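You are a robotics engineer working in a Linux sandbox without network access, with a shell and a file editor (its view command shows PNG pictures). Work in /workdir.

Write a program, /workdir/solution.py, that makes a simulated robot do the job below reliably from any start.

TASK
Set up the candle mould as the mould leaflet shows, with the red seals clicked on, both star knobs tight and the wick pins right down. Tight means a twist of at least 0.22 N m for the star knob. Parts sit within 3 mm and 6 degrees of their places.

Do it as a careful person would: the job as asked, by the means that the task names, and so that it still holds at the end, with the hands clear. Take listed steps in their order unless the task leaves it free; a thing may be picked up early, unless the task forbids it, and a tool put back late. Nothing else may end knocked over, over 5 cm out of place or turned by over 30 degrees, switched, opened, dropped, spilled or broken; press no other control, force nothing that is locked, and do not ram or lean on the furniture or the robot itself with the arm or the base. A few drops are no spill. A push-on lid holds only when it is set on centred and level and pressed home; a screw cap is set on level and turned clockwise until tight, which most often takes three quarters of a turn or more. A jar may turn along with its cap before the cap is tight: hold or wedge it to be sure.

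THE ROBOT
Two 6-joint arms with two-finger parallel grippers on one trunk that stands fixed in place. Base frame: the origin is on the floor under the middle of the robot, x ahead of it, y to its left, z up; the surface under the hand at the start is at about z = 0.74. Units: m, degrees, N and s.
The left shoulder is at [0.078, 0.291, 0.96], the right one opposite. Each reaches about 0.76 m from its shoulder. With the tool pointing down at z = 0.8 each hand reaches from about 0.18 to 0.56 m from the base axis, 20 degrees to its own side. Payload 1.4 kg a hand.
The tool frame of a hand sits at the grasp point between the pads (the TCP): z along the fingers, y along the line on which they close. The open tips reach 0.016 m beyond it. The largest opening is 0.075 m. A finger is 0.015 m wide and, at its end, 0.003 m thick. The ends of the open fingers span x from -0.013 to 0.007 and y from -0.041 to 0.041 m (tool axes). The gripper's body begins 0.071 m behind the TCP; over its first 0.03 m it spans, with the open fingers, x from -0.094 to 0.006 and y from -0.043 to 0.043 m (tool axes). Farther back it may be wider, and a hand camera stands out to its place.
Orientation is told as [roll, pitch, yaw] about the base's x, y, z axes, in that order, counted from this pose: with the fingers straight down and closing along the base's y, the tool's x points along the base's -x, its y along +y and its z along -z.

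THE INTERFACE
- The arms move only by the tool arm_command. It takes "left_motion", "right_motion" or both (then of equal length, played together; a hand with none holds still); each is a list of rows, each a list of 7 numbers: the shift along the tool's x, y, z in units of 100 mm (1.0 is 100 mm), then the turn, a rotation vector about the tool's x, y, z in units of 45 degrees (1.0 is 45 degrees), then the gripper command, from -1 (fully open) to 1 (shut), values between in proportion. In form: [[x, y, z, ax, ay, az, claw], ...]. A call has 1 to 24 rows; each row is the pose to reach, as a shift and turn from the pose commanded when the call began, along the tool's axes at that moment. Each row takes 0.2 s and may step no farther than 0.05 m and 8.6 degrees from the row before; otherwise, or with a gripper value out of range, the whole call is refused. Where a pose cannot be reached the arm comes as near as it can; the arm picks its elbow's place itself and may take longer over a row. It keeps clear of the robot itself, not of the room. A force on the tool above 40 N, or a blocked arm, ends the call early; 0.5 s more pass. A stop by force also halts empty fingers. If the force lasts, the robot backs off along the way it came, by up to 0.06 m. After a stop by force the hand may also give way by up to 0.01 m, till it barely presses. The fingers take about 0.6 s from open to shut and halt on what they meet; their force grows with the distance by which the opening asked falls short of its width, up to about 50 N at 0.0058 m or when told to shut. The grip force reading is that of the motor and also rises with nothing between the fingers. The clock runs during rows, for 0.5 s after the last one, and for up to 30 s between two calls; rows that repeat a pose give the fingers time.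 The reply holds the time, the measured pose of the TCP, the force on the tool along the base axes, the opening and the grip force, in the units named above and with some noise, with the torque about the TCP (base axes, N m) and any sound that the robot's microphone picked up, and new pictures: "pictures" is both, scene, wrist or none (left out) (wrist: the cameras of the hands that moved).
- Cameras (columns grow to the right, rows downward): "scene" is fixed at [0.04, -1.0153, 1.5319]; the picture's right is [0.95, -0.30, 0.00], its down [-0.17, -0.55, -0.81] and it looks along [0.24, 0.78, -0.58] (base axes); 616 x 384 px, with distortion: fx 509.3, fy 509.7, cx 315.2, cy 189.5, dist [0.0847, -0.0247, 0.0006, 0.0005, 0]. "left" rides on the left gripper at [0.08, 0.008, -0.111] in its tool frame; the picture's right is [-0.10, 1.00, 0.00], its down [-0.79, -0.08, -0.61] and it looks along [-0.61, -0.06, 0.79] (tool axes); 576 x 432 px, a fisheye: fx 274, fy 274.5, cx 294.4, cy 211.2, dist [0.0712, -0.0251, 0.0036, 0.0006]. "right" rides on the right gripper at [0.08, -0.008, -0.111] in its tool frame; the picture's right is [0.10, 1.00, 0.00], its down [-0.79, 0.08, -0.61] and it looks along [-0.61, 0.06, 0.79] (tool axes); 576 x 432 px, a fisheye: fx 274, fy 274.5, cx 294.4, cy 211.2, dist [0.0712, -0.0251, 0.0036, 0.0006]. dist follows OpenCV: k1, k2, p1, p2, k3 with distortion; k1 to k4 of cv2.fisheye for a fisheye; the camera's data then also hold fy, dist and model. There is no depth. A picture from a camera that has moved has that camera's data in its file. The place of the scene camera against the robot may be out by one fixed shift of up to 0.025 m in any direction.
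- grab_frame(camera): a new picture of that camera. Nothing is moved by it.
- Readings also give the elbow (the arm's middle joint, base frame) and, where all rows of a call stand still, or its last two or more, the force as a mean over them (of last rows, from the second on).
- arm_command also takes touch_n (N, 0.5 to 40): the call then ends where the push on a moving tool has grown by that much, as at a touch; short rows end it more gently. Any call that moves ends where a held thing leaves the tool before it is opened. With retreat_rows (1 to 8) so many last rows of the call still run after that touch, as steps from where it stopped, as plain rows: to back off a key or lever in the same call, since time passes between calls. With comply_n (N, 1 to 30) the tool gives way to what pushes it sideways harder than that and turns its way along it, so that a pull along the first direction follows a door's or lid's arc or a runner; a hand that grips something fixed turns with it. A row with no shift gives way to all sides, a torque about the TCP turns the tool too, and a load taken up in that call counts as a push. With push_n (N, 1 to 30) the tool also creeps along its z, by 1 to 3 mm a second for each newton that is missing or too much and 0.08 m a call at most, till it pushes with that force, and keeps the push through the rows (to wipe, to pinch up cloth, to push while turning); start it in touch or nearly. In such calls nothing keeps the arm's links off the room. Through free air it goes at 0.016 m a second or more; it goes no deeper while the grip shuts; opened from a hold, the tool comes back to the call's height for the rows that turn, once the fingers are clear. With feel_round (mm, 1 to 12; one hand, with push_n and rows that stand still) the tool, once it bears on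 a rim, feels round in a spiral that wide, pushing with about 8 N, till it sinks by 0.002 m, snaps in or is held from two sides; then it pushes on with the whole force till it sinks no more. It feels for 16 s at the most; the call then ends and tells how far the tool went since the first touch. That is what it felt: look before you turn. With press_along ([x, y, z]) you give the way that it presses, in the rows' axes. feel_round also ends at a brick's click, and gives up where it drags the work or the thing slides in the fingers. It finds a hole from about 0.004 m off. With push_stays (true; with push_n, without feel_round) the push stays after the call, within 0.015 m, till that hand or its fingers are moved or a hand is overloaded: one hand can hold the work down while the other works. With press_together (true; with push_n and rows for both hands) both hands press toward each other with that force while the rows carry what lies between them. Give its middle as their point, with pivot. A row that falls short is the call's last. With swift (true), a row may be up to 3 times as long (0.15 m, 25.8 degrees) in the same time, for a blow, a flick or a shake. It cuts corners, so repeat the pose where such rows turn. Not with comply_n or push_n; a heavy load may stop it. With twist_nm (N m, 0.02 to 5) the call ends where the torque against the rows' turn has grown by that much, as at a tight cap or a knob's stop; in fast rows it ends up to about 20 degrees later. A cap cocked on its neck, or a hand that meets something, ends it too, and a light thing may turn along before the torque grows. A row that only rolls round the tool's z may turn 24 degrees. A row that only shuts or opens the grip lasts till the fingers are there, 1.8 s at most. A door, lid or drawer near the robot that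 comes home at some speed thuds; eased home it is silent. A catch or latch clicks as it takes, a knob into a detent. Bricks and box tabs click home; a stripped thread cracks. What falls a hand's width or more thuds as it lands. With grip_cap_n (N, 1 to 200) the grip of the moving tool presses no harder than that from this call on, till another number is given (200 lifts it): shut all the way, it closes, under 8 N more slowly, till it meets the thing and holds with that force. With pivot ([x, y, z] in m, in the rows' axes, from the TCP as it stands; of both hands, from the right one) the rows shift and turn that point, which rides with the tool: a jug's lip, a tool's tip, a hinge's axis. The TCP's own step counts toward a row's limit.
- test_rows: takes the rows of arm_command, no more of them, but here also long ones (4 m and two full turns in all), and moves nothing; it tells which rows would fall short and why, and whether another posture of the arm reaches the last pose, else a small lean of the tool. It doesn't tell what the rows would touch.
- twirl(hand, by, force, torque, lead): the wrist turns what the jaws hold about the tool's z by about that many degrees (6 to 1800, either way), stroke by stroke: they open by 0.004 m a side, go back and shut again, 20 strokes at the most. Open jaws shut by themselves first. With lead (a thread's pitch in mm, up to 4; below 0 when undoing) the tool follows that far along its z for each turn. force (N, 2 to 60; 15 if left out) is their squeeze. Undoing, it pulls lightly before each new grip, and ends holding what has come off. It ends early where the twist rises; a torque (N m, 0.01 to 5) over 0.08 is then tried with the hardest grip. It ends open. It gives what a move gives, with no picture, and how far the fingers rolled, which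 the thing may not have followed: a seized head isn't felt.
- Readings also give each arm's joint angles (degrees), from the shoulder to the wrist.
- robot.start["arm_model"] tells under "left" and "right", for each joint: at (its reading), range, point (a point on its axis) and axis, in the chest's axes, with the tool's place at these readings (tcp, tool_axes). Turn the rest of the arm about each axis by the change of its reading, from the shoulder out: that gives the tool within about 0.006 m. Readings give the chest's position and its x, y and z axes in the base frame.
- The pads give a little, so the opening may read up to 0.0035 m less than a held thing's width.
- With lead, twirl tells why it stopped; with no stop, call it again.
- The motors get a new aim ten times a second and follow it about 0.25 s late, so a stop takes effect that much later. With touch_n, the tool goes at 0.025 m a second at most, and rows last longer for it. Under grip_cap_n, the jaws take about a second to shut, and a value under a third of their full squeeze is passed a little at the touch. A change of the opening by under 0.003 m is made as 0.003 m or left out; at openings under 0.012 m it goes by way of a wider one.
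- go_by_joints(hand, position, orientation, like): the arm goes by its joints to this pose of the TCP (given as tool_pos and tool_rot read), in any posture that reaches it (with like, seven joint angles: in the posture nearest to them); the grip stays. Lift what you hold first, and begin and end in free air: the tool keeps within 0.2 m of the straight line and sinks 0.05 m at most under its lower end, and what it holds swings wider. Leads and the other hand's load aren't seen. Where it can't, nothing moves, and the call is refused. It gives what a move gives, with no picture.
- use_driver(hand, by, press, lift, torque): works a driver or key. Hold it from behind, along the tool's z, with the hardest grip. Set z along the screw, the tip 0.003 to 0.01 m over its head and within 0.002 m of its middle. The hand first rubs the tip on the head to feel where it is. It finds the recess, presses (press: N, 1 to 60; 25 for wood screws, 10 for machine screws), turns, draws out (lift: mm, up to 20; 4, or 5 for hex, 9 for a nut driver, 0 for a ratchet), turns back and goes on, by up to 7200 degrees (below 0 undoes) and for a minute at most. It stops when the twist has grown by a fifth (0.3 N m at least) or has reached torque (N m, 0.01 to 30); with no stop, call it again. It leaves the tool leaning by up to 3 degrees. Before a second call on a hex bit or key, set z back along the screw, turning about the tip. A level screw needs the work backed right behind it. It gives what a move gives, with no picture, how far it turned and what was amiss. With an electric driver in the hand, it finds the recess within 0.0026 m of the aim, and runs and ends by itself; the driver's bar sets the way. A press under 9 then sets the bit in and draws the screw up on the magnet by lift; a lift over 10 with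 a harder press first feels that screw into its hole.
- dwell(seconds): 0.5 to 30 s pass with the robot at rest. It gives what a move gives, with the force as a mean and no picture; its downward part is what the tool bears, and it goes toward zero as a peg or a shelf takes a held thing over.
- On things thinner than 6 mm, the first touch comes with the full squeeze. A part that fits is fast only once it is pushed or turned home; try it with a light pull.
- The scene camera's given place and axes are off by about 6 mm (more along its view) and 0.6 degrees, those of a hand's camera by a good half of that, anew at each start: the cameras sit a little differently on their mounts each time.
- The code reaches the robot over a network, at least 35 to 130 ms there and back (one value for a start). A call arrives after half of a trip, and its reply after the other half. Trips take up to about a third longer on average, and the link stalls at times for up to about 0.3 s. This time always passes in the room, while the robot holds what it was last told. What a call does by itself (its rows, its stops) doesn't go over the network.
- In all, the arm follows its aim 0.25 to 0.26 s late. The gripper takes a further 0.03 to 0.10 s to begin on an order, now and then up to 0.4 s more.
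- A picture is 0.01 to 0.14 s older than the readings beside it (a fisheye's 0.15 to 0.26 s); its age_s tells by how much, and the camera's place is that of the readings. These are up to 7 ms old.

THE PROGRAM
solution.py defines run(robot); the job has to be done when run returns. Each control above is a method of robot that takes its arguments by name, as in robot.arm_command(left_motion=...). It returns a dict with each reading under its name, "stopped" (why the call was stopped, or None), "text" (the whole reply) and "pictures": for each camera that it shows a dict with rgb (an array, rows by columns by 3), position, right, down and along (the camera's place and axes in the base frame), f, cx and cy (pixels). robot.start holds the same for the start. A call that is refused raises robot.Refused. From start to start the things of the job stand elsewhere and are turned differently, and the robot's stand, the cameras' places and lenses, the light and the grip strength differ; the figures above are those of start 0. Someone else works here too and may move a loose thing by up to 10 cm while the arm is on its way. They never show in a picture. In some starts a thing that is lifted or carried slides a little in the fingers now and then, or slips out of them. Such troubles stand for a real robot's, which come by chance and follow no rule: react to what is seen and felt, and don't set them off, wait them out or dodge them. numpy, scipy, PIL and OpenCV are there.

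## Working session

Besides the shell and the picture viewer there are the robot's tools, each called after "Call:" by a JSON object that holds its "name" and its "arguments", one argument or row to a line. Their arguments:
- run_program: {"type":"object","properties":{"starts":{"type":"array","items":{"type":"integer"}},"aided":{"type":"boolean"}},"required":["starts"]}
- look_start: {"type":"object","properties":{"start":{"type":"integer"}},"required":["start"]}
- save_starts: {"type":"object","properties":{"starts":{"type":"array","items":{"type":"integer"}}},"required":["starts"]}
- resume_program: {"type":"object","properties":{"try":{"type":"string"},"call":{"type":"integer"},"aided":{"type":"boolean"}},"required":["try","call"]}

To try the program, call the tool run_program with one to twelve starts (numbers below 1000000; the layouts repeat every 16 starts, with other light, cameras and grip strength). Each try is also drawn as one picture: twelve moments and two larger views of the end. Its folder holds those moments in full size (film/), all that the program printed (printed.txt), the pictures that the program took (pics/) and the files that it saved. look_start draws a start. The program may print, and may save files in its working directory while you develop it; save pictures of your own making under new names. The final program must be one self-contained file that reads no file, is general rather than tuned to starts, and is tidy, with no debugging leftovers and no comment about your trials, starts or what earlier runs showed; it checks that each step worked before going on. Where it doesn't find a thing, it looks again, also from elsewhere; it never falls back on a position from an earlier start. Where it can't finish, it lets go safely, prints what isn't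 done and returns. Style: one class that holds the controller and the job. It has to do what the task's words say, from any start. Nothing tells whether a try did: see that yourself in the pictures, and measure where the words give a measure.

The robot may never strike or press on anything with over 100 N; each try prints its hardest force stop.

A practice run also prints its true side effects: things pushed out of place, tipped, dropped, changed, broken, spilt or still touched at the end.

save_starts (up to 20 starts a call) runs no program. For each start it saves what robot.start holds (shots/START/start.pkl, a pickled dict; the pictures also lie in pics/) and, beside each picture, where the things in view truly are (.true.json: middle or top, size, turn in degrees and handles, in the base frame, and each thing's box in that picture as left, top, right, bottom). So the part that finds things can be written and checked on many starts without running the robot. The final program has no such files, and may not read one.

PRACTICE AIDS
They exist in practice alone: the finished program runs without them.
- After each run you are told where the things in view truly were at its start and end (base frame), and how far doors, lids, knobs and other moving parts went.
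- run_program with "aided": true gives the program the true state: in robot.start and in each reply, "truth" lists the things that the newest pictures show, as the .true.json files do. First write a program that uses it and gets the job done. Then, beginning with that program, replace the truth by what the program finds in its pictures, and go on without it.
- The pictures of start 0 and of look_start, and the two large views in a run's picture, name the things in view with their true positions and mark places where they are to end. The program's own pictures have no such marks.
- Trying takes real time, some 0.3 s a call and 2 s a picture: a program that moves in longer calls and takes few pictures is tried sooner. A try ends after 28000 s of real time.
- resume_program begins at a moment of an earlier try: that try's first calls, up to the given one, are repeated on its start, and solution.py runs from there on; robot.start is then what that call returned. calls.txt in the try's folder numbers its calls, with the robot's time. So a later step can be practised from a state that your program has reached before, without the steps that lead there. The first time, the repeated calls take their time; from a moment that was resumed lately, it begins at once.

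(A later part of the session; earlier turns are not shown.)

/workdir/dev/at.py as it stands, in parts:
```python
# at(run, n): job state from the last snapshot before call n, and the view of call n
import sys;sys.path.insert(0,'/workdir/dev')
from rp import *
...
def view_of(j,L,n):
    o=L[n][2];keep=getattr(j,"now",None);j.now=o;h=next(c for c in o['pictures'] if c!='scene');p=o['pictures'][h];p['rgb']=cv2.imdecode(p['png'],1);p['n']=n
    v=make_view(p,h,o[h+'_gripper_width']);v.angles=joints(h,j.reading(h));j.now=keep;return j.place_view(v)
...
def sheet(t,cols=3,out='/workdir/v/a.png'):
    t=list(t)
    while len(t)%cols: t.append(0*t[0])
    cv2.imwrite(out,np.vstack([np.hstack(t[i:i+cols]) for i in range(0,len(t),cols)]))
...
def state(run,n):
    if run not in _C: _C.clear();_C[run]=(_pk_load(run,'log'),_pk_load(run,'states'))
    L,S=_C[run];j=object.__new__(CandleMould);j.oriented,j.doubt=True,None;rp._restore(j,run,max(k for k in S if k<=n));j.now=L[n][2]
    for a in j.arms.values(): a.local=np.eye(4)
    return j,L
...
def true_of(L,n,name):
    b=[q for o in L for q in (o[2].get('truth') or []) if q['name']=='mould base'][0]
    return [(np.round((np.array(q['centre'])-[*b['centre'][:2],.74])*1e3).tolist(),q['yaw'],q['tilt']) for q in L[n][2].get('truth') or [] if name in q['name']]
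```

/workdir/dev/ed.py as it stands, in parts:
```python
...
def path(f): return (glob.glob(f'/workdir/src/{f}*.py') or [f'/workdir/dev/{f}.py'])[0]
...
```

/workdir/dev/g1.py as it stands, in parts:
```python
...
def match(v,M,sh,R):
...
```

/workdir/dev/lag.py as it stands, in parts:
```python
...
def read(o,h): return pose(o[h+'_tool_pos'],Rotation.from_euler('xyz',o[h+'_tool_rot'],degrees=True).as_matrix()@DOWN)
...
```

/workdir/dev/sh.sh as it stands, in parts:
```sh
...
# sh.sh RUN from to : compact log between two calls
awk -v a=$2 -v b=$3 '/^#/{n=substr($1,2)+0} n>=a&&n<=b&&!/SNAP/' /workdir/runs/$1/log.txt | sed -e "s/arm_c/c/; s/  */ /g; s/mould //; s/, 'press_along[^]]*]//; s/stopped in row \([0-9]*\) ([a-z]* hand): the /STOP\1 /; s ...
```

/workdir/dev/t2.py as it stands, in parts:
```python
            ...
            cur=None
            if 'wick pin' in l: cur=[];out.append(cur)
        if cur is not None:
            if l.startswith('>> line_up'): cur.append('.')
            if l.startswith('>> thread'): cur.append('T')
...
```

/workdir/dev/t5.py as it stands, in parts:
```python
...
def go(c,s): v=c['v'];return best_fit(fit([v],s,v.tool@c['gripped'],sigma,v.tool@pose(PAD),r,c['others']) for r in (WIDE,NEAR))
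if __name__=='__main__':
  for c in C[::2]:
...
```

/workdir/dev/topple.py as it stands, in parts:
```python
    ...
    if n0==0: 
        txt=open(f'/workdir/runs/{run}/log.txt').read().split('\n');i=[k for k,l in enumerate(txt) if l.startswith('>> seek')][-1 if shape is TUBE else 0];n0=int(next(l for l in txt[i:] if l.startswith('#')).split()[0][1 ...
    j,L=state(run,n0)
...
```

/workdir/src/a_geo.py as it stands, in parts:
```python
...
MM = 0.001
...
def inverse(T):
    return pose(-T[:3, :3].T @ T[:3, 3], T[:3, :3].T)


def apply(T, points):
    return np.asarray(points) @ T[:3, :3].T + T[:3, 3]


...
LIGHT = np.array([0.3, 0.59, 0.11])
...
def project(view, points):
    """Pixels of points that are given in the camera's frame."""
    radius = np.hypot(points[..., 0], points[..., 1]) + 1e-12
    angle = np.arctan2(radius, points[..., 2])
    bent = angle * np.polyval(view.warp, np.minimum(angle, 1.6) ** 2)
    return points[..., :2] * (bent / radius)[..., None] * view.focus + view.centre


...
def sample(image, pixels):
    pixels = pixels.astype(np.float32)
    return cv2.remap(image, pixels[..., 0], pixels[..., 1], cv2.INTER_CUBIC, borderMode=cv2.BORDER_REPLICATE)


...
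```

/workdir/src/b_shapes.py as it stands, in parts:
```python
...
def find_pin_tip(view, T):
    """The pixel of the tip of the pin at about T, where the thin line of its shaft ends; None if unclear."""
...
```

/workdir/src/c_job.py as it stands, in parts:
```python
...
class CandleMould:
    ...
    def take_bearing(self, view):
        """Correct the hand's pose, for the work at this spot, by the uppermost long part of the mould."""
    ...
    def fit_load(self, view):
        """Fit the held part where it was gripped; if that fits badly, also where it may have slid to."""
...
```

```bash
cd /workdir; cat > dev/pinset.py <<'E'
# dataset of pictures with a held pin over the bar: view (cropped state), raw fit, stored tip
import sys;sys.path.insert(0,'/workdir/dev')
from at import *
import glob,re,pickle
from multiprocessing import Pool
def one(run):
    out=[];txt=open(f'/workdir/runs/{run}/log.txt').read().split('\n');on=False;ns=[];last=None
    for l in txt:
        if l.startswith('>> plan'): pin='wick pin' in l
        if l.startswith('>> line_up'): on=True
        elif l.startswith('   lined') or l.startswith('!!'): on=False
        m=re.match(r'   fit wick pin v\[(\d+)\]',l)
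        if on and m and int(m.group(1)) not in ns: ns.append(int(m.group(1)))
    for n in ns[:40]:
        try:
            j,L=state(run,n);h=next(c for c in L[n][2]['pictures'] if c!='scene');v=view_of(j,L,n);a=j.arms[h]
            j.take_bearing(v);v.held=[];f=j.fit_load(v)
        except Exception as e: print(run,n,repr(e));continue
        out.append(dict(run=run,n=n,rgb=v.rgb[:200,200:400].copy(),mat=v.mat,focus=v.focus,centre=v.centre-(200,0),warp=v.warp,camera=v.camera,tool=v.tool,pose=f.pose,score=f.score,tip=None if a.tip is None else a.tip-(200,0),truth=true_of(L,n,'pin')))
    return out
if __name__=='__main__':
    runs=[r.split('/')[-2] for r in sorted(glob.glob('/workdir/runs/02[4-9]_*/states.pkl'))]
    with Pool(4) as p: D=sum(p.map(one,runs,1),[])
    pickle.dump(D,open('/workdir/dev/pinset.pkl','wb'));print(len(D))
E
nproc; OMP_NUM_THREADS=1 OPENBLAS_NUM_THREADS=1 timeout 550 python3 dev/pinset.py 2>&1 | tail
```

```text
2
341
```

```bash
cd /workdir; cat > dev/tip2.py <<'E'
import sys;sys.path.insert(0,'/workdir/dev')
from at import *
import pickle
D=pickle.load(open('/workdir/dev/pinset.pkl','rb'))
def vw(d):
    return Record(colour=cv2.GaussianBlur(d['rgb'].astype(np.float32),(0,0),.6)/d['mat'],focus=d['focus'],centre=d['centre'],warp=d['warp'],camera=d['camera'],rgb=d['rgb'])
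def line_of(view,T):
    near, far = project(view, apply(inverse(view.camera) @ T, [(0, 0, 30 * MM), (0, 0, 0)]))
    return far,(far - near) / np.linalg.norm(far - near)
def new_tip(view,T,dbg=False):
    far,along=line_of(view,T)
    steps = np.arange(-45, 35, 0.25)
    line = far + steps[:, None] * along + np.array([-3.3, 0, 3.3])[:, None, None] * (-along[1], along[0])
    left, middle, right = np.sqrt(np.maximum(sample(view.colour, line), 0))
    ridge = np.minimum(*(np.linalg.norm(middle - side, axis=1) for side in (left, right)))
    light = middle @ LIGHT
    ridge[light < 0.6*np.median(light[:100])] = 0
    evidence = np.cumsum(np.clip(ridge / LEVEL - 1, -1, 0.7))
    end = int(np.clip(evidence.argmax(),12,len(steps)-13))
    jump=np.linalg.norm(middle[end+6]-middle[end-10])
    q=(ridge[end-10:end-4].min(),ridge[end+4:end+12].max(),jump)
    end-=3
    change = np.diff(middle[end - 8:end + 9], axis=0) @ (middle[end + 6] - middle[end - 6])
    weights = np.maximum(change - change.max() / 3, 0)
    s=weights @ (steps[end - 8:end + 8] + 0.125) / weights.sum() - 1.4
    return s,q,ridge
LEVEL=0.09
def strip(d,marks,k=4):
    v=vw(d);far,along=line_of(v,d['pose']);s=np.arange(25,-35,-1/k);t=np.arange(-7,7,1/k)
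    im=sample(d['rgb'],far+s[:,None,None]*along+t[None,:,None]*np.array([-along[1],along[0]]))[...,::-1].copy()
    for m,col,x in marks:
        if m is not None: y=int((25-m-1.4)*k);cv2.line(im,(x,y),(x+12,y),col,1)
    return im
if __name__=='__main__':
    t=[];sel=[d for d in D if d['pose'][2,3]>.141]
    print(len(sel));rows=[]
    for i,d in enumerate(sel):
        v=vw(d);far,along=line_of(v,d['pose']);o=find_pin_tip(v,d['pose']);o=None if o is None else (o-far)@along
        s,q,r=new_tip(v,d['pose']);rows.append((np.nan if o is None else o,s,*q))
        im=strip(d,[(o,(255,0,255),0),(s,(0,255,0),43)]);cv2.putText(im,str(i),(2,236),0,.45,(0,255,255),1);t.append(im)
    rows=np.array(rows);print('old none',np.isnan(rows[:,0]).sum(),'diff',np.nanpercentile(rows[:,1]-rows[:,0],[2,10,50,90,98]))
    print(np.percentile(rows[:,2:],[0,5,20,50,95,100],axis=0))
    sheet(t[:140],28)
E
python3 dev/tip2.py
```

```text
154
old none 30 diff [-0.78 -0.24 -0.    7.86  9.1 ]
[[0.   0.   0.13]
 [0.01 0.01 0.3 ]
 [0.06 0.01 0.48]
 [0.29 0.02 0.66]
 [0.58 0.1  1.33]
 [0.79 1.11 1.54]]
```

View /workdir/v/a.png

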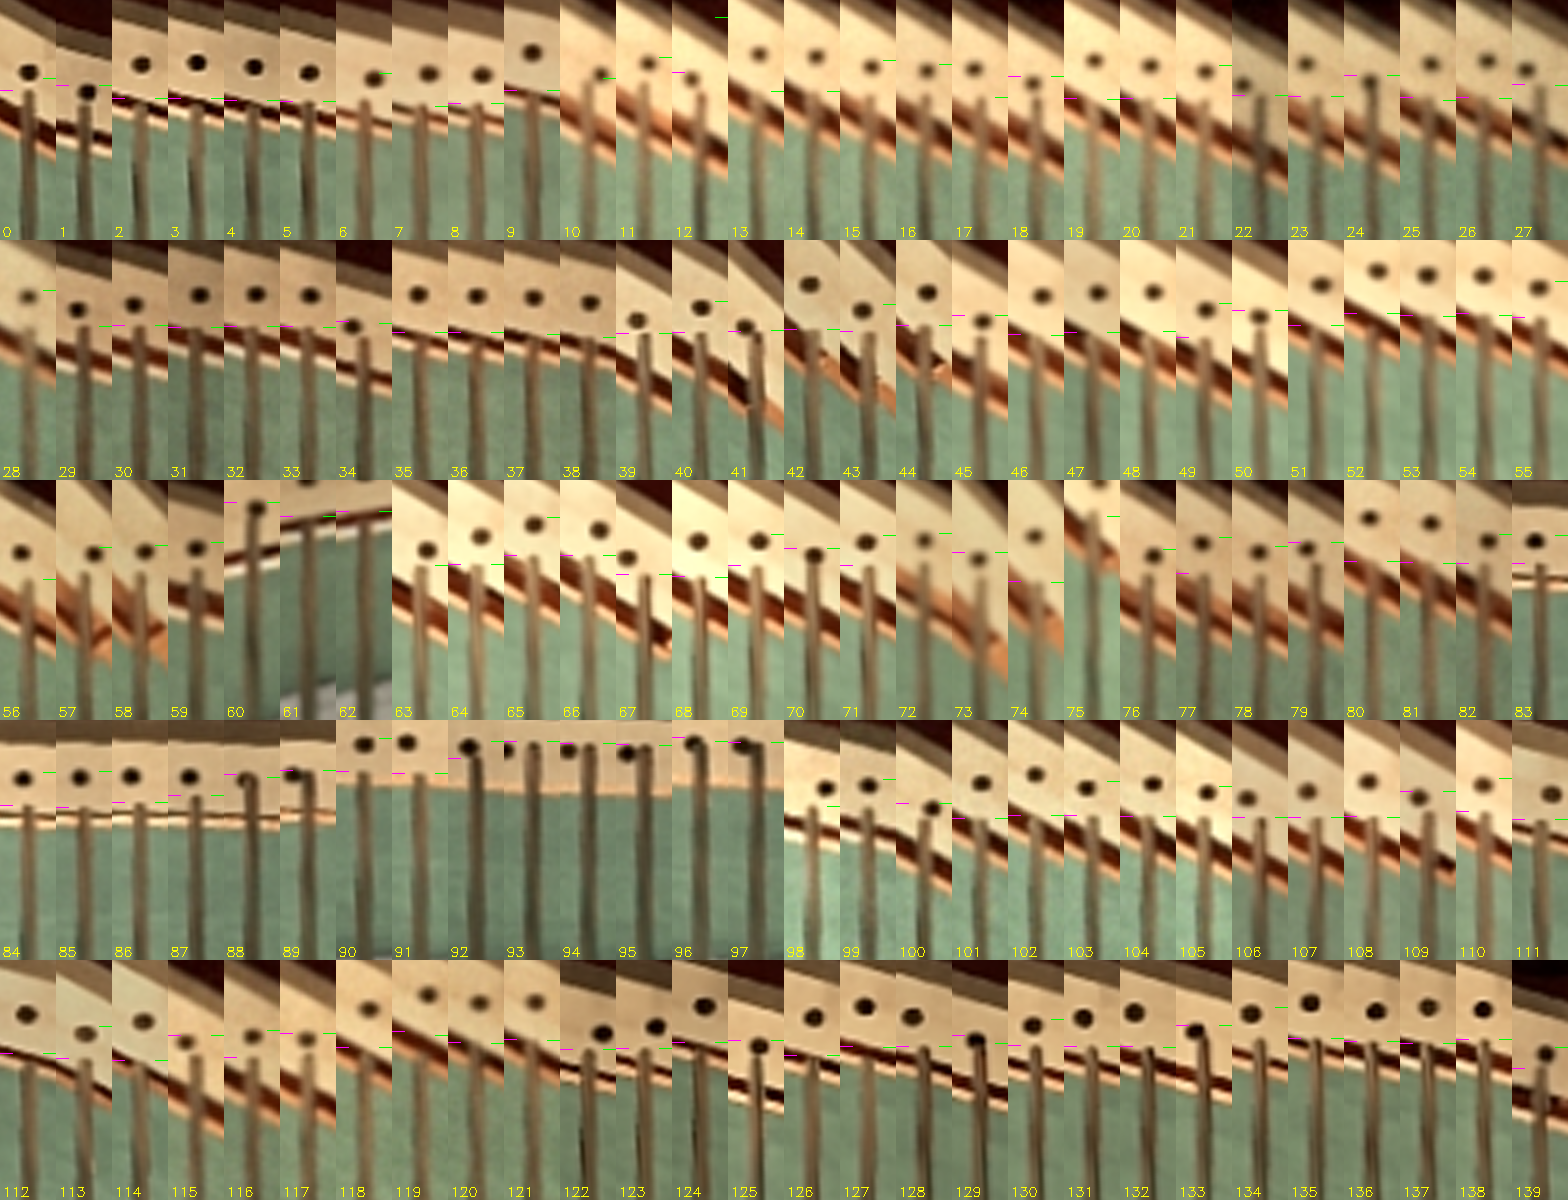

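```bash
cd /workdir; for f in runs/02[4-8]_*/log.txt; do awk -v f=$f '/^>> check.*wick pin/{p=1;next} /^>>/{p=0} p&&/fit wick pin/{print substr(f,6,11),$5,$7,$8,$9,$10,$11}' $f; done | column -c 200; cat dev/fs.py; python3 dev/fs.py
```

```text
# scores of follow() in take, and of check(), per shape
import re,glob,collections,numpy as np,sys
S=collections.defaultdict(list)
for f in sorted(glob.glob('/workdir/runs/02[3-9]*/log.txt')+glob.glob('/workdir/runs/0[3-9]*/log.txt')):
    mode=None;best={};run=f.split('/')[3]
    for l in open(f):
        if l.startswith('>>'): mode=l.split()[1] if l.split()[1] in('take','check') else mode if l.split()[1]=='fit_load' else None
        if l.startswith('#') and 'load[' in l and mode=='take': mode=None
        q=re.match(r'\s+fit (.*) v\[(\d+)\] s([\d.]+)/(\d+)',l)
        if q and mode and int(q[4])>20: k=(mode,q[2]); best.setdefault(k,{});best[k][q[1]]=max(best[k].get(q[1],0),float(q[3]));best[k]['last']=q[1]
    for (m,n),d in best.items(): S[m,d['last']].append((d[d['last']],run[1:3]+'_'+run[9:],n))
for k,v in sorted(S.items()): v.sort();print(k,len(v),np.percentile([x[0] for x in v],[5,10,25,50]).round(2),' '.join(f'{a:.2f}:{b}#{c}' for a,b,c in v[:7]))
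('check', 'pouring plate') 31 [0.88 0.9  0.92 0.94] 0.84:23_20#202 0.87:24_28#225 0.89:24_23#274 0.90:23_22#224 0.90:25_23#235 0.91:24_24#184 0.91:24_36#190
('check', 'seal') 104 [0.15 0.75 0.82 0.86] 0.01:25_23#76 0.01:25_23#78 0.02:24_29#93 0.05:24_29#95 0.10:24_30#95 0.13:24_30#97 0.23:23_19#120
('check', 'star knob') 192 [0.58 0.63 0.7  0.93] 0.34:28_49#407 0.48:23_18#251 0.49:23_20#393 0.49:28_49#409 0.53:23_20#225 0.53:24_24#208 0.54:24_30#407
('check', 'tube') 67 [0.72 0.75 0.79 0.81] 0.68:23_20#132 0.70:24_24#118 0.71:25_34#157 0.71:27_46#242 0.74:26_37#236 0.74:28_50#148 0.75:24_28#190
('check', 'wick bar') 26 [0.81 0.82 0.85 0.87] 0.41:28_56#393 0.81:25_34#425 0.82:23_20#415 0.82:28_49#435 0.83:24_36#401 0.85:23_22#440 0.85:24_30#449
('check', 'wick pin') 50 [0.88 0.92 0.95 0.96] 0.55:28_52#680 0.57:28_52#677 0.85:23_22#573 0.91:23_20#520 0.92:24_23#548 0.92:28_58#570 0.93:24_33#517
('take', 'pouring plate') 70 [0.9  0.92 0.95 0.97] 0.10:24_28#195 0.11:27_47#316 0.90:23_22#208 0.90:28_51#202 0.91:23_19#213 0.91:23_22#206 0.92:23_19#238
('take', 'seal') 245 [0.75 0.78 0.85 0.93] 0.00:24_25#46 0.00:24_27#47 0.00:26_44#413 0.01:23_17#83 0.01:26_44#175 0.01:26_44#295 0.03:25_34#75
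('take', 'star knob') 163 [0.27 0.4  0.82 0.87] 0.10:24_25#477 0.13:24_25#408 0.18:25_23#400 0.20:24_25#800 0.20:25_23#375 0.23:25_23#317 0.24:25_23#362
('take', 'tube') 166 [0.51 0.6  0.68 0.8 ] 0.02:27_45#265 0.04:28_51#133 0.05:23_17#121 0.10:24_24#124 0.15:24_30#153 0.33:27_48#411 0.39:27_46#265
('take', 'wick bar') 54 [0.87 0.95 0.99 1.  ] 0.57:28_56#370 0.80:24_33#424 0.83:28_49#418 0.89:23_18#397 0.90:25_34#408 0.95:24_24#384 0.95:28_59#361
('take', 'wick pin') 112 [0.79 0.87 0.95 0.98] 0.60:24_33#492 0.66:24_33#490 0.66:24_36#428 0.76:27_45#713 0.76:28_52#634 0.77:28_55#529 0.81:24_36#426bash: column: command not found
```

```bash
cd /workdir; awk '/^>> plan wick bar/{p=1} p' runs/028_start56/log.txt | grep -v "SNAP" | sed -e "s/arm_c/c/; s/  */ /g; s/, 'press_along[^]]*]//; s/stopped in row.*//" | cut -c1-170 | head -48; for r in 55; do grep -n "^!!" runs/028_start$r/log.txt; done
```

```text
>> plan wick bar
 plan cost 10 right tilt 0 from [-128 -91] to [0 0]
>> take
#366 839s r c6 [-127.0 -94.0 170.0] [72 0 0] F [2 1 1] [0.00 -0.01 0.04] w52.1 0N 
#367 841s r c2 [-126.8 -94.2 169.9] [72 0 0] F [-0 -0 -0] [-0.01 0.00 0.00] w35.9 0N 
#368 842s r c1P [-126.8 -94.1 169.9] [72 0 0] F [0 -1 -1] [-0.01 0.01 0.01] w35.9 0N 
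 fit wick bar v[368] s1.00/224 b0.1 [-128.0 -90.5 -0.7][-0.1 0.0 -18.3] d [-0.1 0.4 -0.7] [-0.1 0.0 0.2]
#369 844s r c9 [-129.9 -94.4 39.1] [72 0 0] F [0 1 1] [0.00 0.01 0.00] w35.9 0N 
#370 845s r c1P [-130.1 -94.5 39.1] [72 0 0] F [0 1 1] [0.05 0.02 -0.05] w35.9 0N 
 fit wick bar v[370] s0.57/207 b0.2 [-135.1 -88.7 0.2][0.2 -0.1 -19.3] d [-7.1 1.8 0.2] [0.2 -0.1 -1.0]
#371 846s r c1 [-136.7 -93.6 39.9] [71 0 0] F [0 -1 -1] [-0.01 0.01 0.03] w35.9 0N 
#372 847s r c4 {'touch_n': 12} [-135.6 -91.8 24.0] [71 -0 -0] F [0 -0 1] [-0.01 0.00 0.02] w35.9 0N 
#373 848s r c3 [-136.6 -92.6 18.8] [71 -0 -0] F [1 -0 1] [-0.04 0.00 -0.02] w35.9 0N 
#374 849s r c2 {'grip_cap_n': 60} [-136.7 -93.0 18.1] [71 -0 0] F [0 0 0] [0.07 0.01 0.02] w17.0 51N 
#375 851s r c5 [-137.6 -92.9 42.2] [71 -0 0] load[-136.0 -88.6 24.2][-0.0 -0.0 -19.3] F [-0 0 -2] [-0.03 -0.03 0.01] w17.0 52N 
 true wick bar [-116 -31 30] -109.0 0 foot 24
#376 852s r c1P [-137.5 -92.9 42.5] [71 -0 -0] load[-135.9 -88.5 24.4][0.1 -0.1 -19.2] F [0 0 -2] [-0.01 0.02 -0.01] w17.0 51N 
 true wick bar [-116 -31 30] -109.0 0 foot 24
>> fit_load
 fit wick bar v[376] s0.46/113 b0.1 [-136.1 -88.7 24.7][1.8 -0.5 -19.3] d [-0.3 -0.2 0.3] [1.7 -0.6 -0.1]
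 fit wick bar v[376] s0.46/113 b0.1 [-136.1 -88.7 24.7][1.9 -0.5 -19.4] d [-0.2 -0.2 0.2] [1.7 -0.6 -0.1]
 fit wick bar v[376] s0.32/112 b-0.5 [-135.3 -86.2 25.8][16.8 -2.9 -19.3] d [-0.2 -0.1 0.3] [-3.0 1.1 -0.2]
 fit wick bar v[376] s0.47/111 b0.0 [-136.4 -89.7 24.8][5.5 -1.1 -19.6] d [-0.9 -2.5 -0.1] [-4.3 1.4 -0.4]
 fit wick bar v[376] s0.46/113 b0.1 [-136.1 -88.7 24.6][2.0 -0.6 -19.4] d [-0.2 -0.2 0.2] [1.8 -0.8 -0.1]
 fit wick bar v[376] s0.47/109 b0.2 [-136.3 -89.1 25.2][1.4 -0.5 -19.3] d [0.1 0.8 0.9] [10.7 -3.9 -0.0]
 fit wick bar v[376] s0.45/126 b-0.1 [-135.2 -86.0 23.1][-2.5 0.2 -19.0] d [1.6 5.2 -1.3] [16.4 -5.8 0.2]
 fit wick bar v[376] s0.30/116 b-0.3 [-134.7 -85.4 19.2][11.2 -2.1 -19.5] d [0.3 0.6 -0.2] [-8.3 2.9 -0.3]
 fit wick bar v[376] s0.41/119 b-0.5 [-135.6 -87.6 21.7][7.3 -1.3 -19.8] d [-0.2 -0.4 2.9] [-2.5 1.0 -0.6]
 fit wick bar v[376] s0.46/118 b-0.1 [-135.7 -87.4 22.9][3.2 -0.7 -19.4] d [0.2 1.1 4.4] [3.0 -1.1 -0.2]
 fit wick bar v[376] s0.43/134 b-0.7 [-136.1 -88.0 17.9][-2.5 0.4 -19.1] d [0.3 1.9 -0.4] [7.0 -2.4 0.1]
 fit wick bar v[376] s0.26/176 b-0.1 [-137.4 -90.9 17.5][-10.1 1.6 -18.2] d [-0.6 0.3 -0.8] [9.2 -3.0 1.0]
 fit wick bar v[376] s0.24/118 b0.3 [-134.5 -83.0 16.0][15.5 -2.7 -19.8] d [0.5 3.0 2.6] [-4.2 1.6 -0.7]
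 fit wick bar v[376] s0.35/119 b-0.6 [-134.9 -85.6 18.8][9.5 -1.7 -19.7] d [0.6 1.7 5.9] [-0.4 0.2 -0.5]
 fit wick bar v[376] s0.41/129 b-0.9 [-136.1 -87.6 14.9][-0.5 0.2 -19.2] d [-0.2 0.9 2.4] [-0.5 0.4 0.0]
 fit wick bar v[376] s0.38/162 b-1.2 [-136.3 -88.0 13.2][-3.2 0.6 -19.1] d [0.1 1.8 1.0] [6.3 -2.0 0.1]
 fit wick bar v[376] s0.25/177 b-0.3 [-137.7 -90.7 14.1][-12.8 2.2 -17.9] d [-0.8 0.5 1.7] [6.7 -2.0 1.2]
 fit wick bar v[376] s0.18/128 b-0.5 [-134.6 -86.3 9.9][19.7 -3.6 -19.2] d [0.5 -0.2 2.4] [-0.2 -0.1 -0.1]
 fit wick bar v[376] s0.15/125 b-0.4 [-135.9 -87.0 9.0][10.4 -1.7 -19.4] d [-0.4 0.2 2.1] [0.4 0.0 -0.2]
 fit wick bar v[376] s0.38/152 b-1.3 [-135.5 -85.6 10.6][-0.6 0.3 -19.2] d [0.4 2.9 4.1] [-0.6 0.5 0.1]
 fit wick bar v[376] s0.32/172 b-1.5 [-135.7 -86.1 9.5][-3.1 0.7 -19.1] d [0.6 3.7 3.2] [6.5 -2.0 0.1]
 fit wick bar v[376] s0.20/165 b-0.6 [-136.4 -89.9 9.7][-14.1 2.4 -19.7] d [0.4 1.3 3.4] [5.3 -1.9 -0.6]
>> fit_part right
>> bring right
#377 855s r c12 [-1.2 -3.3 165.8] [90 2 0] load[-1.3 0.5 147.9][0.1 -0.1 -0.4] F [0 0 0] [-0.03 0.02 -0.02] w17.0 51N 
 true wick bar [-1 61 152] -90.0 2 foot 143
>> line_up right
#378 856s r c1P [-1.3 -3.3 165.7] [90 2 0] load[-1.4 0.5 147.8][0.1 -0.1 -0.4] F [1 -0 1] [-0.05 0.01 0.01] w17.0 51N 
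 true wick bar [-1 61 152] -90.0 2 foot 143
332:!! line_up the seal does not show in the fingers
333:!! bring the seal does not show in the fingers
334:!! fit_part the seal does not show in the fingers
335:!! install the seal does not show in the fingers
649:!! line_up the seal does not show in the fingers
650:!! bring the seal does not show in the fingers
651:!! fit_part the seal does not show in the fingers
652:!! install the seal does not show in the fingers
```

```bash
cd /workdir; for f in runs/02[4-8]_*/log.txt; do awk -v f=$f '/^>> check.*wick pin/{p=1;next} /^>>/{p=0} p&&/fit wick pin/{printf "%s %s %s | ", substr(f,7,2) substr(f,15,2),$5,$9}' $f; done | sed 's/\]\[[-0-9.]*//g'; echo; grep -n "^>> survey" runs/028_start56/log.txt | head -3;  awk '/^>> survey/{c++} c==2' runs/028_start56/log.txt | grep -v SNAP | sed -e "s/arm_c/c/; s/  */ /g" | cut -c1-150 | grep "fit\|!!" | head -40; for f in runs/028*/log.txt; do awk '/^>> survey/{p=1} /^>> (install|plan)/{p=0} p&&/fit (wick bar|pouring|pin block)/{split($0,a," s"); s=substr(a[length(a)],1,4); if (s>m[$3]) m[$3]=s} END{for(k in m) printf "%s %s  ",k,m[k]; print ""}' $f; done
```

```text
2421 s0.94/46 20.4 | 2421 s0.95/62 20.9 | 2423 s0.92/44 20.0 | 2424 s0.99/59 20.7 | 2424 s0.98/42 20.4 | 2428 s0.99/43 20.1 | 2428 s0.96/61 20.8 | 2430 s0.97/43 19.6 | 2430 s0.96/44 19.6 | 2433 s0.95/45 20.1 | 2433 s0.93/60 20.7 | 2525 s0.96/59 20.6 | 2525 s1.00/59 20.9 | 2534 s1.00/40 20.2 | 2534 s0.97/56 20.7 | 2745 s0.96/42 20.2 | 2745 s1.00/44 20.0 | 2849 s0.99/57 21.0 | 2849 s0.97/59 20.8 | 2850 s1.00/41 20.2 | 2850 s0.96/57 20.8 | 2851 s1.00/41 20.0 | 2851 s1.00/57 20.8 | 2852 s0.95/44 19.8 | 2852 s0.57/51 22.5 | 2852 s0.55/53 21.6 | 2853 s0.97/45 20.1 | 2853 s0.97/42 19.5 | 2854 s0.94/43 19.6 | 2854 s0.96/59 21.0 | 2855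 s0.96/42 20.3 | 2855 s0.96/38 20.3 | 2857 s0.94/59 20.7 | 2857 s0.93/60 20.8 | 2858 s0.95/61 20.7 | 2858 s0.95/59 23.5 | 2858 s0.96/60 23.6 | 2858 s0.92/42 20.2 | 2859 s0.98/57 20.9 | 2859 s0.95/42 19.6 | 2860 s0.98/44 20.5 | 2860 s0.99/59 20.8 | 
1:>> survey
1192:>> survey
1222:>> survey
 fit mould base v[416] s0.82/93 b-0.0 [0.2 1.3 -0.7][-0.5 0.5 0.5] d [0.2 1.3 -0.7] [-0.5 0.5 0.5]
 fit mould base v[418] s1.00/70 b-0.0 [-0.4 0.2 0.1][-0.0 0.1 0.2] d [-0.4 0.2 0.1] [-0.0 0.1 0.2]
 fit mould base v[420] s0.62/121 b-0.0 [0.1 0.2 -0.8][0.9 2.0 -0.2] d [0.1 0.2 -0.8] [0.9 2.0 -0.2]
 fit mould base v[422] s0.93/136 b-0.0 [-1.0 1.1 3.1][2.4 0.2 0.5] d [-1.0 1.1 3.1] [2.4 0.2 0.5]
 fit mould base v[424] s0.79/117 b0.0 [0.3 0.8 0.2][1.1 0.2 0.2] d [0.3 0.8 0.2] [1.1 0.2 0.2]
 fit mould base v[426] s0.77/273 b-0.0 [-0.1 1.9 -1.0][0.2 -0.3 0.4] d [-0.1 1.9 -1.0] [0.2 -0.3 0.4]
 fit mould base v[426] s0.77/273 b-0.0 [-0.1 1.9 -1.0][0.2 -0.3 0.4] d [-0.1 1.9 -1.0] [0.2 -0.3 0.4]
 fit mould base v[428] s0.80/153 b-0.2 [23.1 16.5 8.9][1.3 -3.2 -0.4] d [-4.9 -1.5 8.9] [1.3 -3.2 -0.4]
 fit mould base v[428] s0.24/247 b-0.3 [0.9 16.6 9.6][-0.0 1.6 -1.1] d [0.9 16.6 9.6] [-0.0 1.6 -1.1]
 fit mould base v[430] s0.17/334 b0.1 [-48.3 -1.2 0.3][-3.2 1.0 -1.3] d [1.7 2.8 0.3] [-3.2 1.0 -1.3]
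 fit mould base v[430] s0.90/92 b-0.0 [-1.8 -3.2 0.9][-0.1 -0.2 -0.3] d [-1.8 -3.2 0.9] [-0.1 -0.2 -0.3]
!! survey the right hand does not see the mould base
block 0.91  plate 0.84  bar 0.85  
block 0.77  plate 0.88  bar 0.99  
block 0.85  plate 0.80  bar 0.75  
block 0.91  plate 0.74  bar 0.90  
block 0.83  plate 0.77  bar 0.94  
block 0.83  plate 0.87  bar 0.86  
block 0.89  plate 0.92  bar 0.98  
block 0.80  plate 0.91  bar 0.92  
block 0.86  plate 0.81  bar 0.73  
block 0.83  plate 0.79  bar 0.69  
block 0.94  plate 0.77  bar 0.90  
block 0.92  plate 0.88  bar 0.83  
```

```bash
cd /workdir; grep -c "mould is not where" runs/02[2-8]*/log.txt | grep -v ":0"; for l in 332 649; do sed -n "$((l-110)),$((l+12))p" runs/028_start55/log.txt | grep -v SNAP | awk '/fit seal/{if(c++>1)next} /^#/{c=0} {print}' | sed -e "s/arm_c/c/; s/  */ /g; s/, 'press_along[^]]*]//; s/stopped in row.*/STOP/" | cut -c1-150 | tail -32; echo; done
```

```text
runs/028_start56/log.txt:4
#90 187s l c1P [-9.6 -29.0 39.6] [-0 -40 0] load[-1.1 -29.0 19.5][-0.0 0.3 -0.1] F [2 -3 -2] [0.00 0.05 -0.01] w41.4 52N 
 true mould seal [0 30 24] 136.0 0 foot 14
 true mould seal [-2 -29 29] -97.0 0 foot 19
 fit mould base v[90] s0.74/223 b-0.6 [0.3 0.6 0.9][-0.1 0.1 -0.0] d [0.3 0.6 0.9] [-0.1 0.1 -0.0]
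 fit mould base v[90] s0.74/223 b-0.6 [0.3 0.6 0.9][-0.1 0.1 -0.0] d [0.3 0.6 0.9] [-0.1 0.1 -0.0]
>> fit_load
 fit seal v[90] s1.00/13 b0.1 [-1.4 -28.8 18.8][-0.1 -0.4 -0.1] d [0.4 -0.6 0.2] [-0.2 -0.7 0.1]
 fit seal v[90] s1.00/13 b0.1 [-1.4 -28.8 18.8][-0.1 -0.5 -0.1] d [0.5 -0.6 0.2] [-0.2 -0.8 0.1]
#91 188s l c1 [-7.4 -31.9 45.8] [0 -40 -0] load[1.2 -32.0 25.9][-0.4 -0.8 0.2] F [-2 3 1] [-0.01 0.00 -0.01] w41.4 52N 
 true mould seal [0 30 24] 136.0 0 foot 14
 true mould seal [2 -32 37] -97.0 0 foot 27
#92 189s l c1P [-7.3 -31.9 45.8] [0 -40 -0] load[1.3 -32.0 25.9][-0.4 -0.8 0.2] F [-2 3 -0] [-0.03 0.01 0.02] w41.4 52N 
 true mould seal [0 30 24] 136.0 0 foot 14
 true mould seal [2 -32 37] -97.0 0 foot 27
 fit mould base v[92] s0.79/224 b-0.5 [-0.6 0.7 -0.6][-0.0 0.1 -0.1] d [-0.6 0.7 -0.6] [-0.0 0.1 -0.1]
 fit mould base v[92] s0.78/224 b-0.5 [-0.7 0.6 -0.5][-0.0 0.1 -0.2] d [-0.7 0.6 -0.5] [-0.0 0.1 -0.2]
>> fit_load
 fit seal v[92] s0.00/0 b0.0 [1.7 -31.7 26.9][-0.2 -0.2 0.2] d [0.0 0.0 -0.0] [0.0 -0.0 -0.0]
 fit seal v[92] s0.00/0 b0.0 [1.7 -31.7 26.9][-0.2 -0.2 0.2] d [0.0 0.0 -0.0] [0.0 -0.0 -0.0]
!! line_up the seal does not show in the fingers
!! bring the seal does not show in the fingers
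!! fit_part the seal does not show in the fingers
!! install the seal does not show in the fingers
>> put_down left
>> landing left
 plan landing cost 10 left 0 [92 300 20][0 -39 0] [97 300 23][0 -15 0]
#93 197s l c24 [90.3 301.2 103.3] [0 -40 0] load[98.7 301.3 83.2][-0.1 -0.1 0.4] F [-1 -1 2] [0.02 0.05 -0.01] w41.4 52N 
 true mould seal [99 302 93] -97.0 1 foot 83
#94 198s l c2 [91.2 300.8 42.8] [0 -40 0] load[99.7 300.8 22.7][-0.1 -0.1 0.4] F [-1 -0 0] [0.01 0.07 -0.01] w41.4 52N 
 true mould seal [100 301 33] -97.0 1 foot 23
#95 201s l c9 {'touch_n': 4} [92.4 300.4 20.3] [0 -40 0] load[100.8 300.4 0.3][0.0 -0.1 0.3] F [-2 0 1] [-0.02 -0.03 0.00] w41.4 52N STOP
 true mould seal [101 301 10] -97.0 0 foot 0

#140 272s l c1P [-10.8 -29.7 41.4] [-0 -40 -0] load[-2.7 -30.2 22.0][-0.1 0.7 -0.4] F [2 -2 1] [-0.03 0.00 0.02] w41.1 52N 
 true mould seal [0 30 24] 136.0 0 foot 14
 true mould seal [-3 -30 32] -92.0 15 foot 16
 fit mould base v[140] s0.75/222 b-0.5 [-1.5 -1.4 -0.4][0.1 0.0 -0.2] d [-1.5 -1.4 -0.4] [0.1 0.0 -0.2]
 fit mould base v[140] s0.77/222 b-0.5 [-2.3 -1.7 -0.1][-0.1 0.1 -0.5] d [-2.3 -1.7 -0.1] [-0.1 0.1 -0.5]
>> fit_load
 fit seal v[140] s0.47/12 b-0.0 [-2.8 -30.9 22.3][-0.1 1.0 -0.4] d [0.3 0.2 1.1] [0.2 0.4 -0.1]
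 fit seal v[140] s0.45/12 b-0.0 [-2.8 -30.8 22.5][-0.1 1.1 -0.4] d [0.3 0.3 1.3] [0.2 0.5 -0.1]
#141 274s l c1 [-10.9 -30.0 41.2] [-0 -40 -0] load[-2.6 -30.6 22.3][0.0 0.8 -0.4] F [2 -1 2] [0.01 0.00 0.00] w41.1 52N 
 true mould seal [0 30 24] 136.0 0 foot 14
 true mould seal [-3 -30 32] -92.0 15 foot 16
#142 275s l c1P [-11.0 -30.0 41.1] [-0 -40 -0] load[-2.7 -30.6 22.2][0.0 0.8 -0.4] F [2 -2 1] [0.03 -0.01 -0.01] w41.1 52N 
 true mould seal [0 30 24] 136.0 0 foot 14
 true mould seal [-3 -30 32] -92.0 15 foot 16
 fit mould base v[142] s0.77/222 b-0.5 [-1.4 -1.2 -0.3][0.0 0.0 -0.2] d [-1.4 -1.2 -0.3] [0.0 0.0 -0.2]
 fit mould base v[142] s0.76/222 b-0.6 [-2.0 -1.3 -0.1][-0.1 0.1 -0.5] d [-2.0 -1.3 -0.1] [-0.1 0.1 -0.5]
>> fit_load
 fit seal v[142] s0.31/13 b-0.0 [-2.7 -30.7 22.1][0.0 0.9 -0.4] d [0.2 0.2 1.1] [0.2 0.4 -0.1]
 fit seal v[142] s0.36/14 b-0.1 [-2.7 -30.6 22.4][0.1 0.9 -0.4] d [0.2 0.3 1.3] [0.3 0.5 -0.1]
!! line_up the seal does not show in the fingers
!! bring the seal does not show in the fingers
!! fit_part the seal does not show in the fingers
!! install the seal does not show in the fingers
>> put_down left
>> landing left
 plan landing cost 7 left 0 [-59 200 19][0 -41 0] [-54 200 22][0 -15 0]
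#143 283s l c22 [-62.2 201.1 40.3] [-1 -39 1] load[-54.0 200.8 21.3][0.8 1.3 -0.4] F [-0 1 2] [-0.01 0.03 -0.01] w41.1 52N 
 true mould seal [-54 202 31] -92.0 15 foot 15
#144 285s l c9 {'touch_n': 4} [-60.0 201.7 24.8] [-1 -40 1] load[-51.6 201.4 5.9][0.7 0.8 -0.1] F [-2 1 0] [0.02 -0.01 0.00] w41.1 52N STOP
 true mould seal [-53 201 16] -92.0 15 foot 0
#145 286s l c4 {'touch_n': 4} [-59.8 201.2 24.0] [-0 -40 0] load[-51.3 200.8 5.2][0.3 0.2 -0.0] F [-1 -1 2] [0.05 -0.03 0.00] w41.1 52N STOP
 true mould seal [-52 201 15] -92.0 14 foot 0
```

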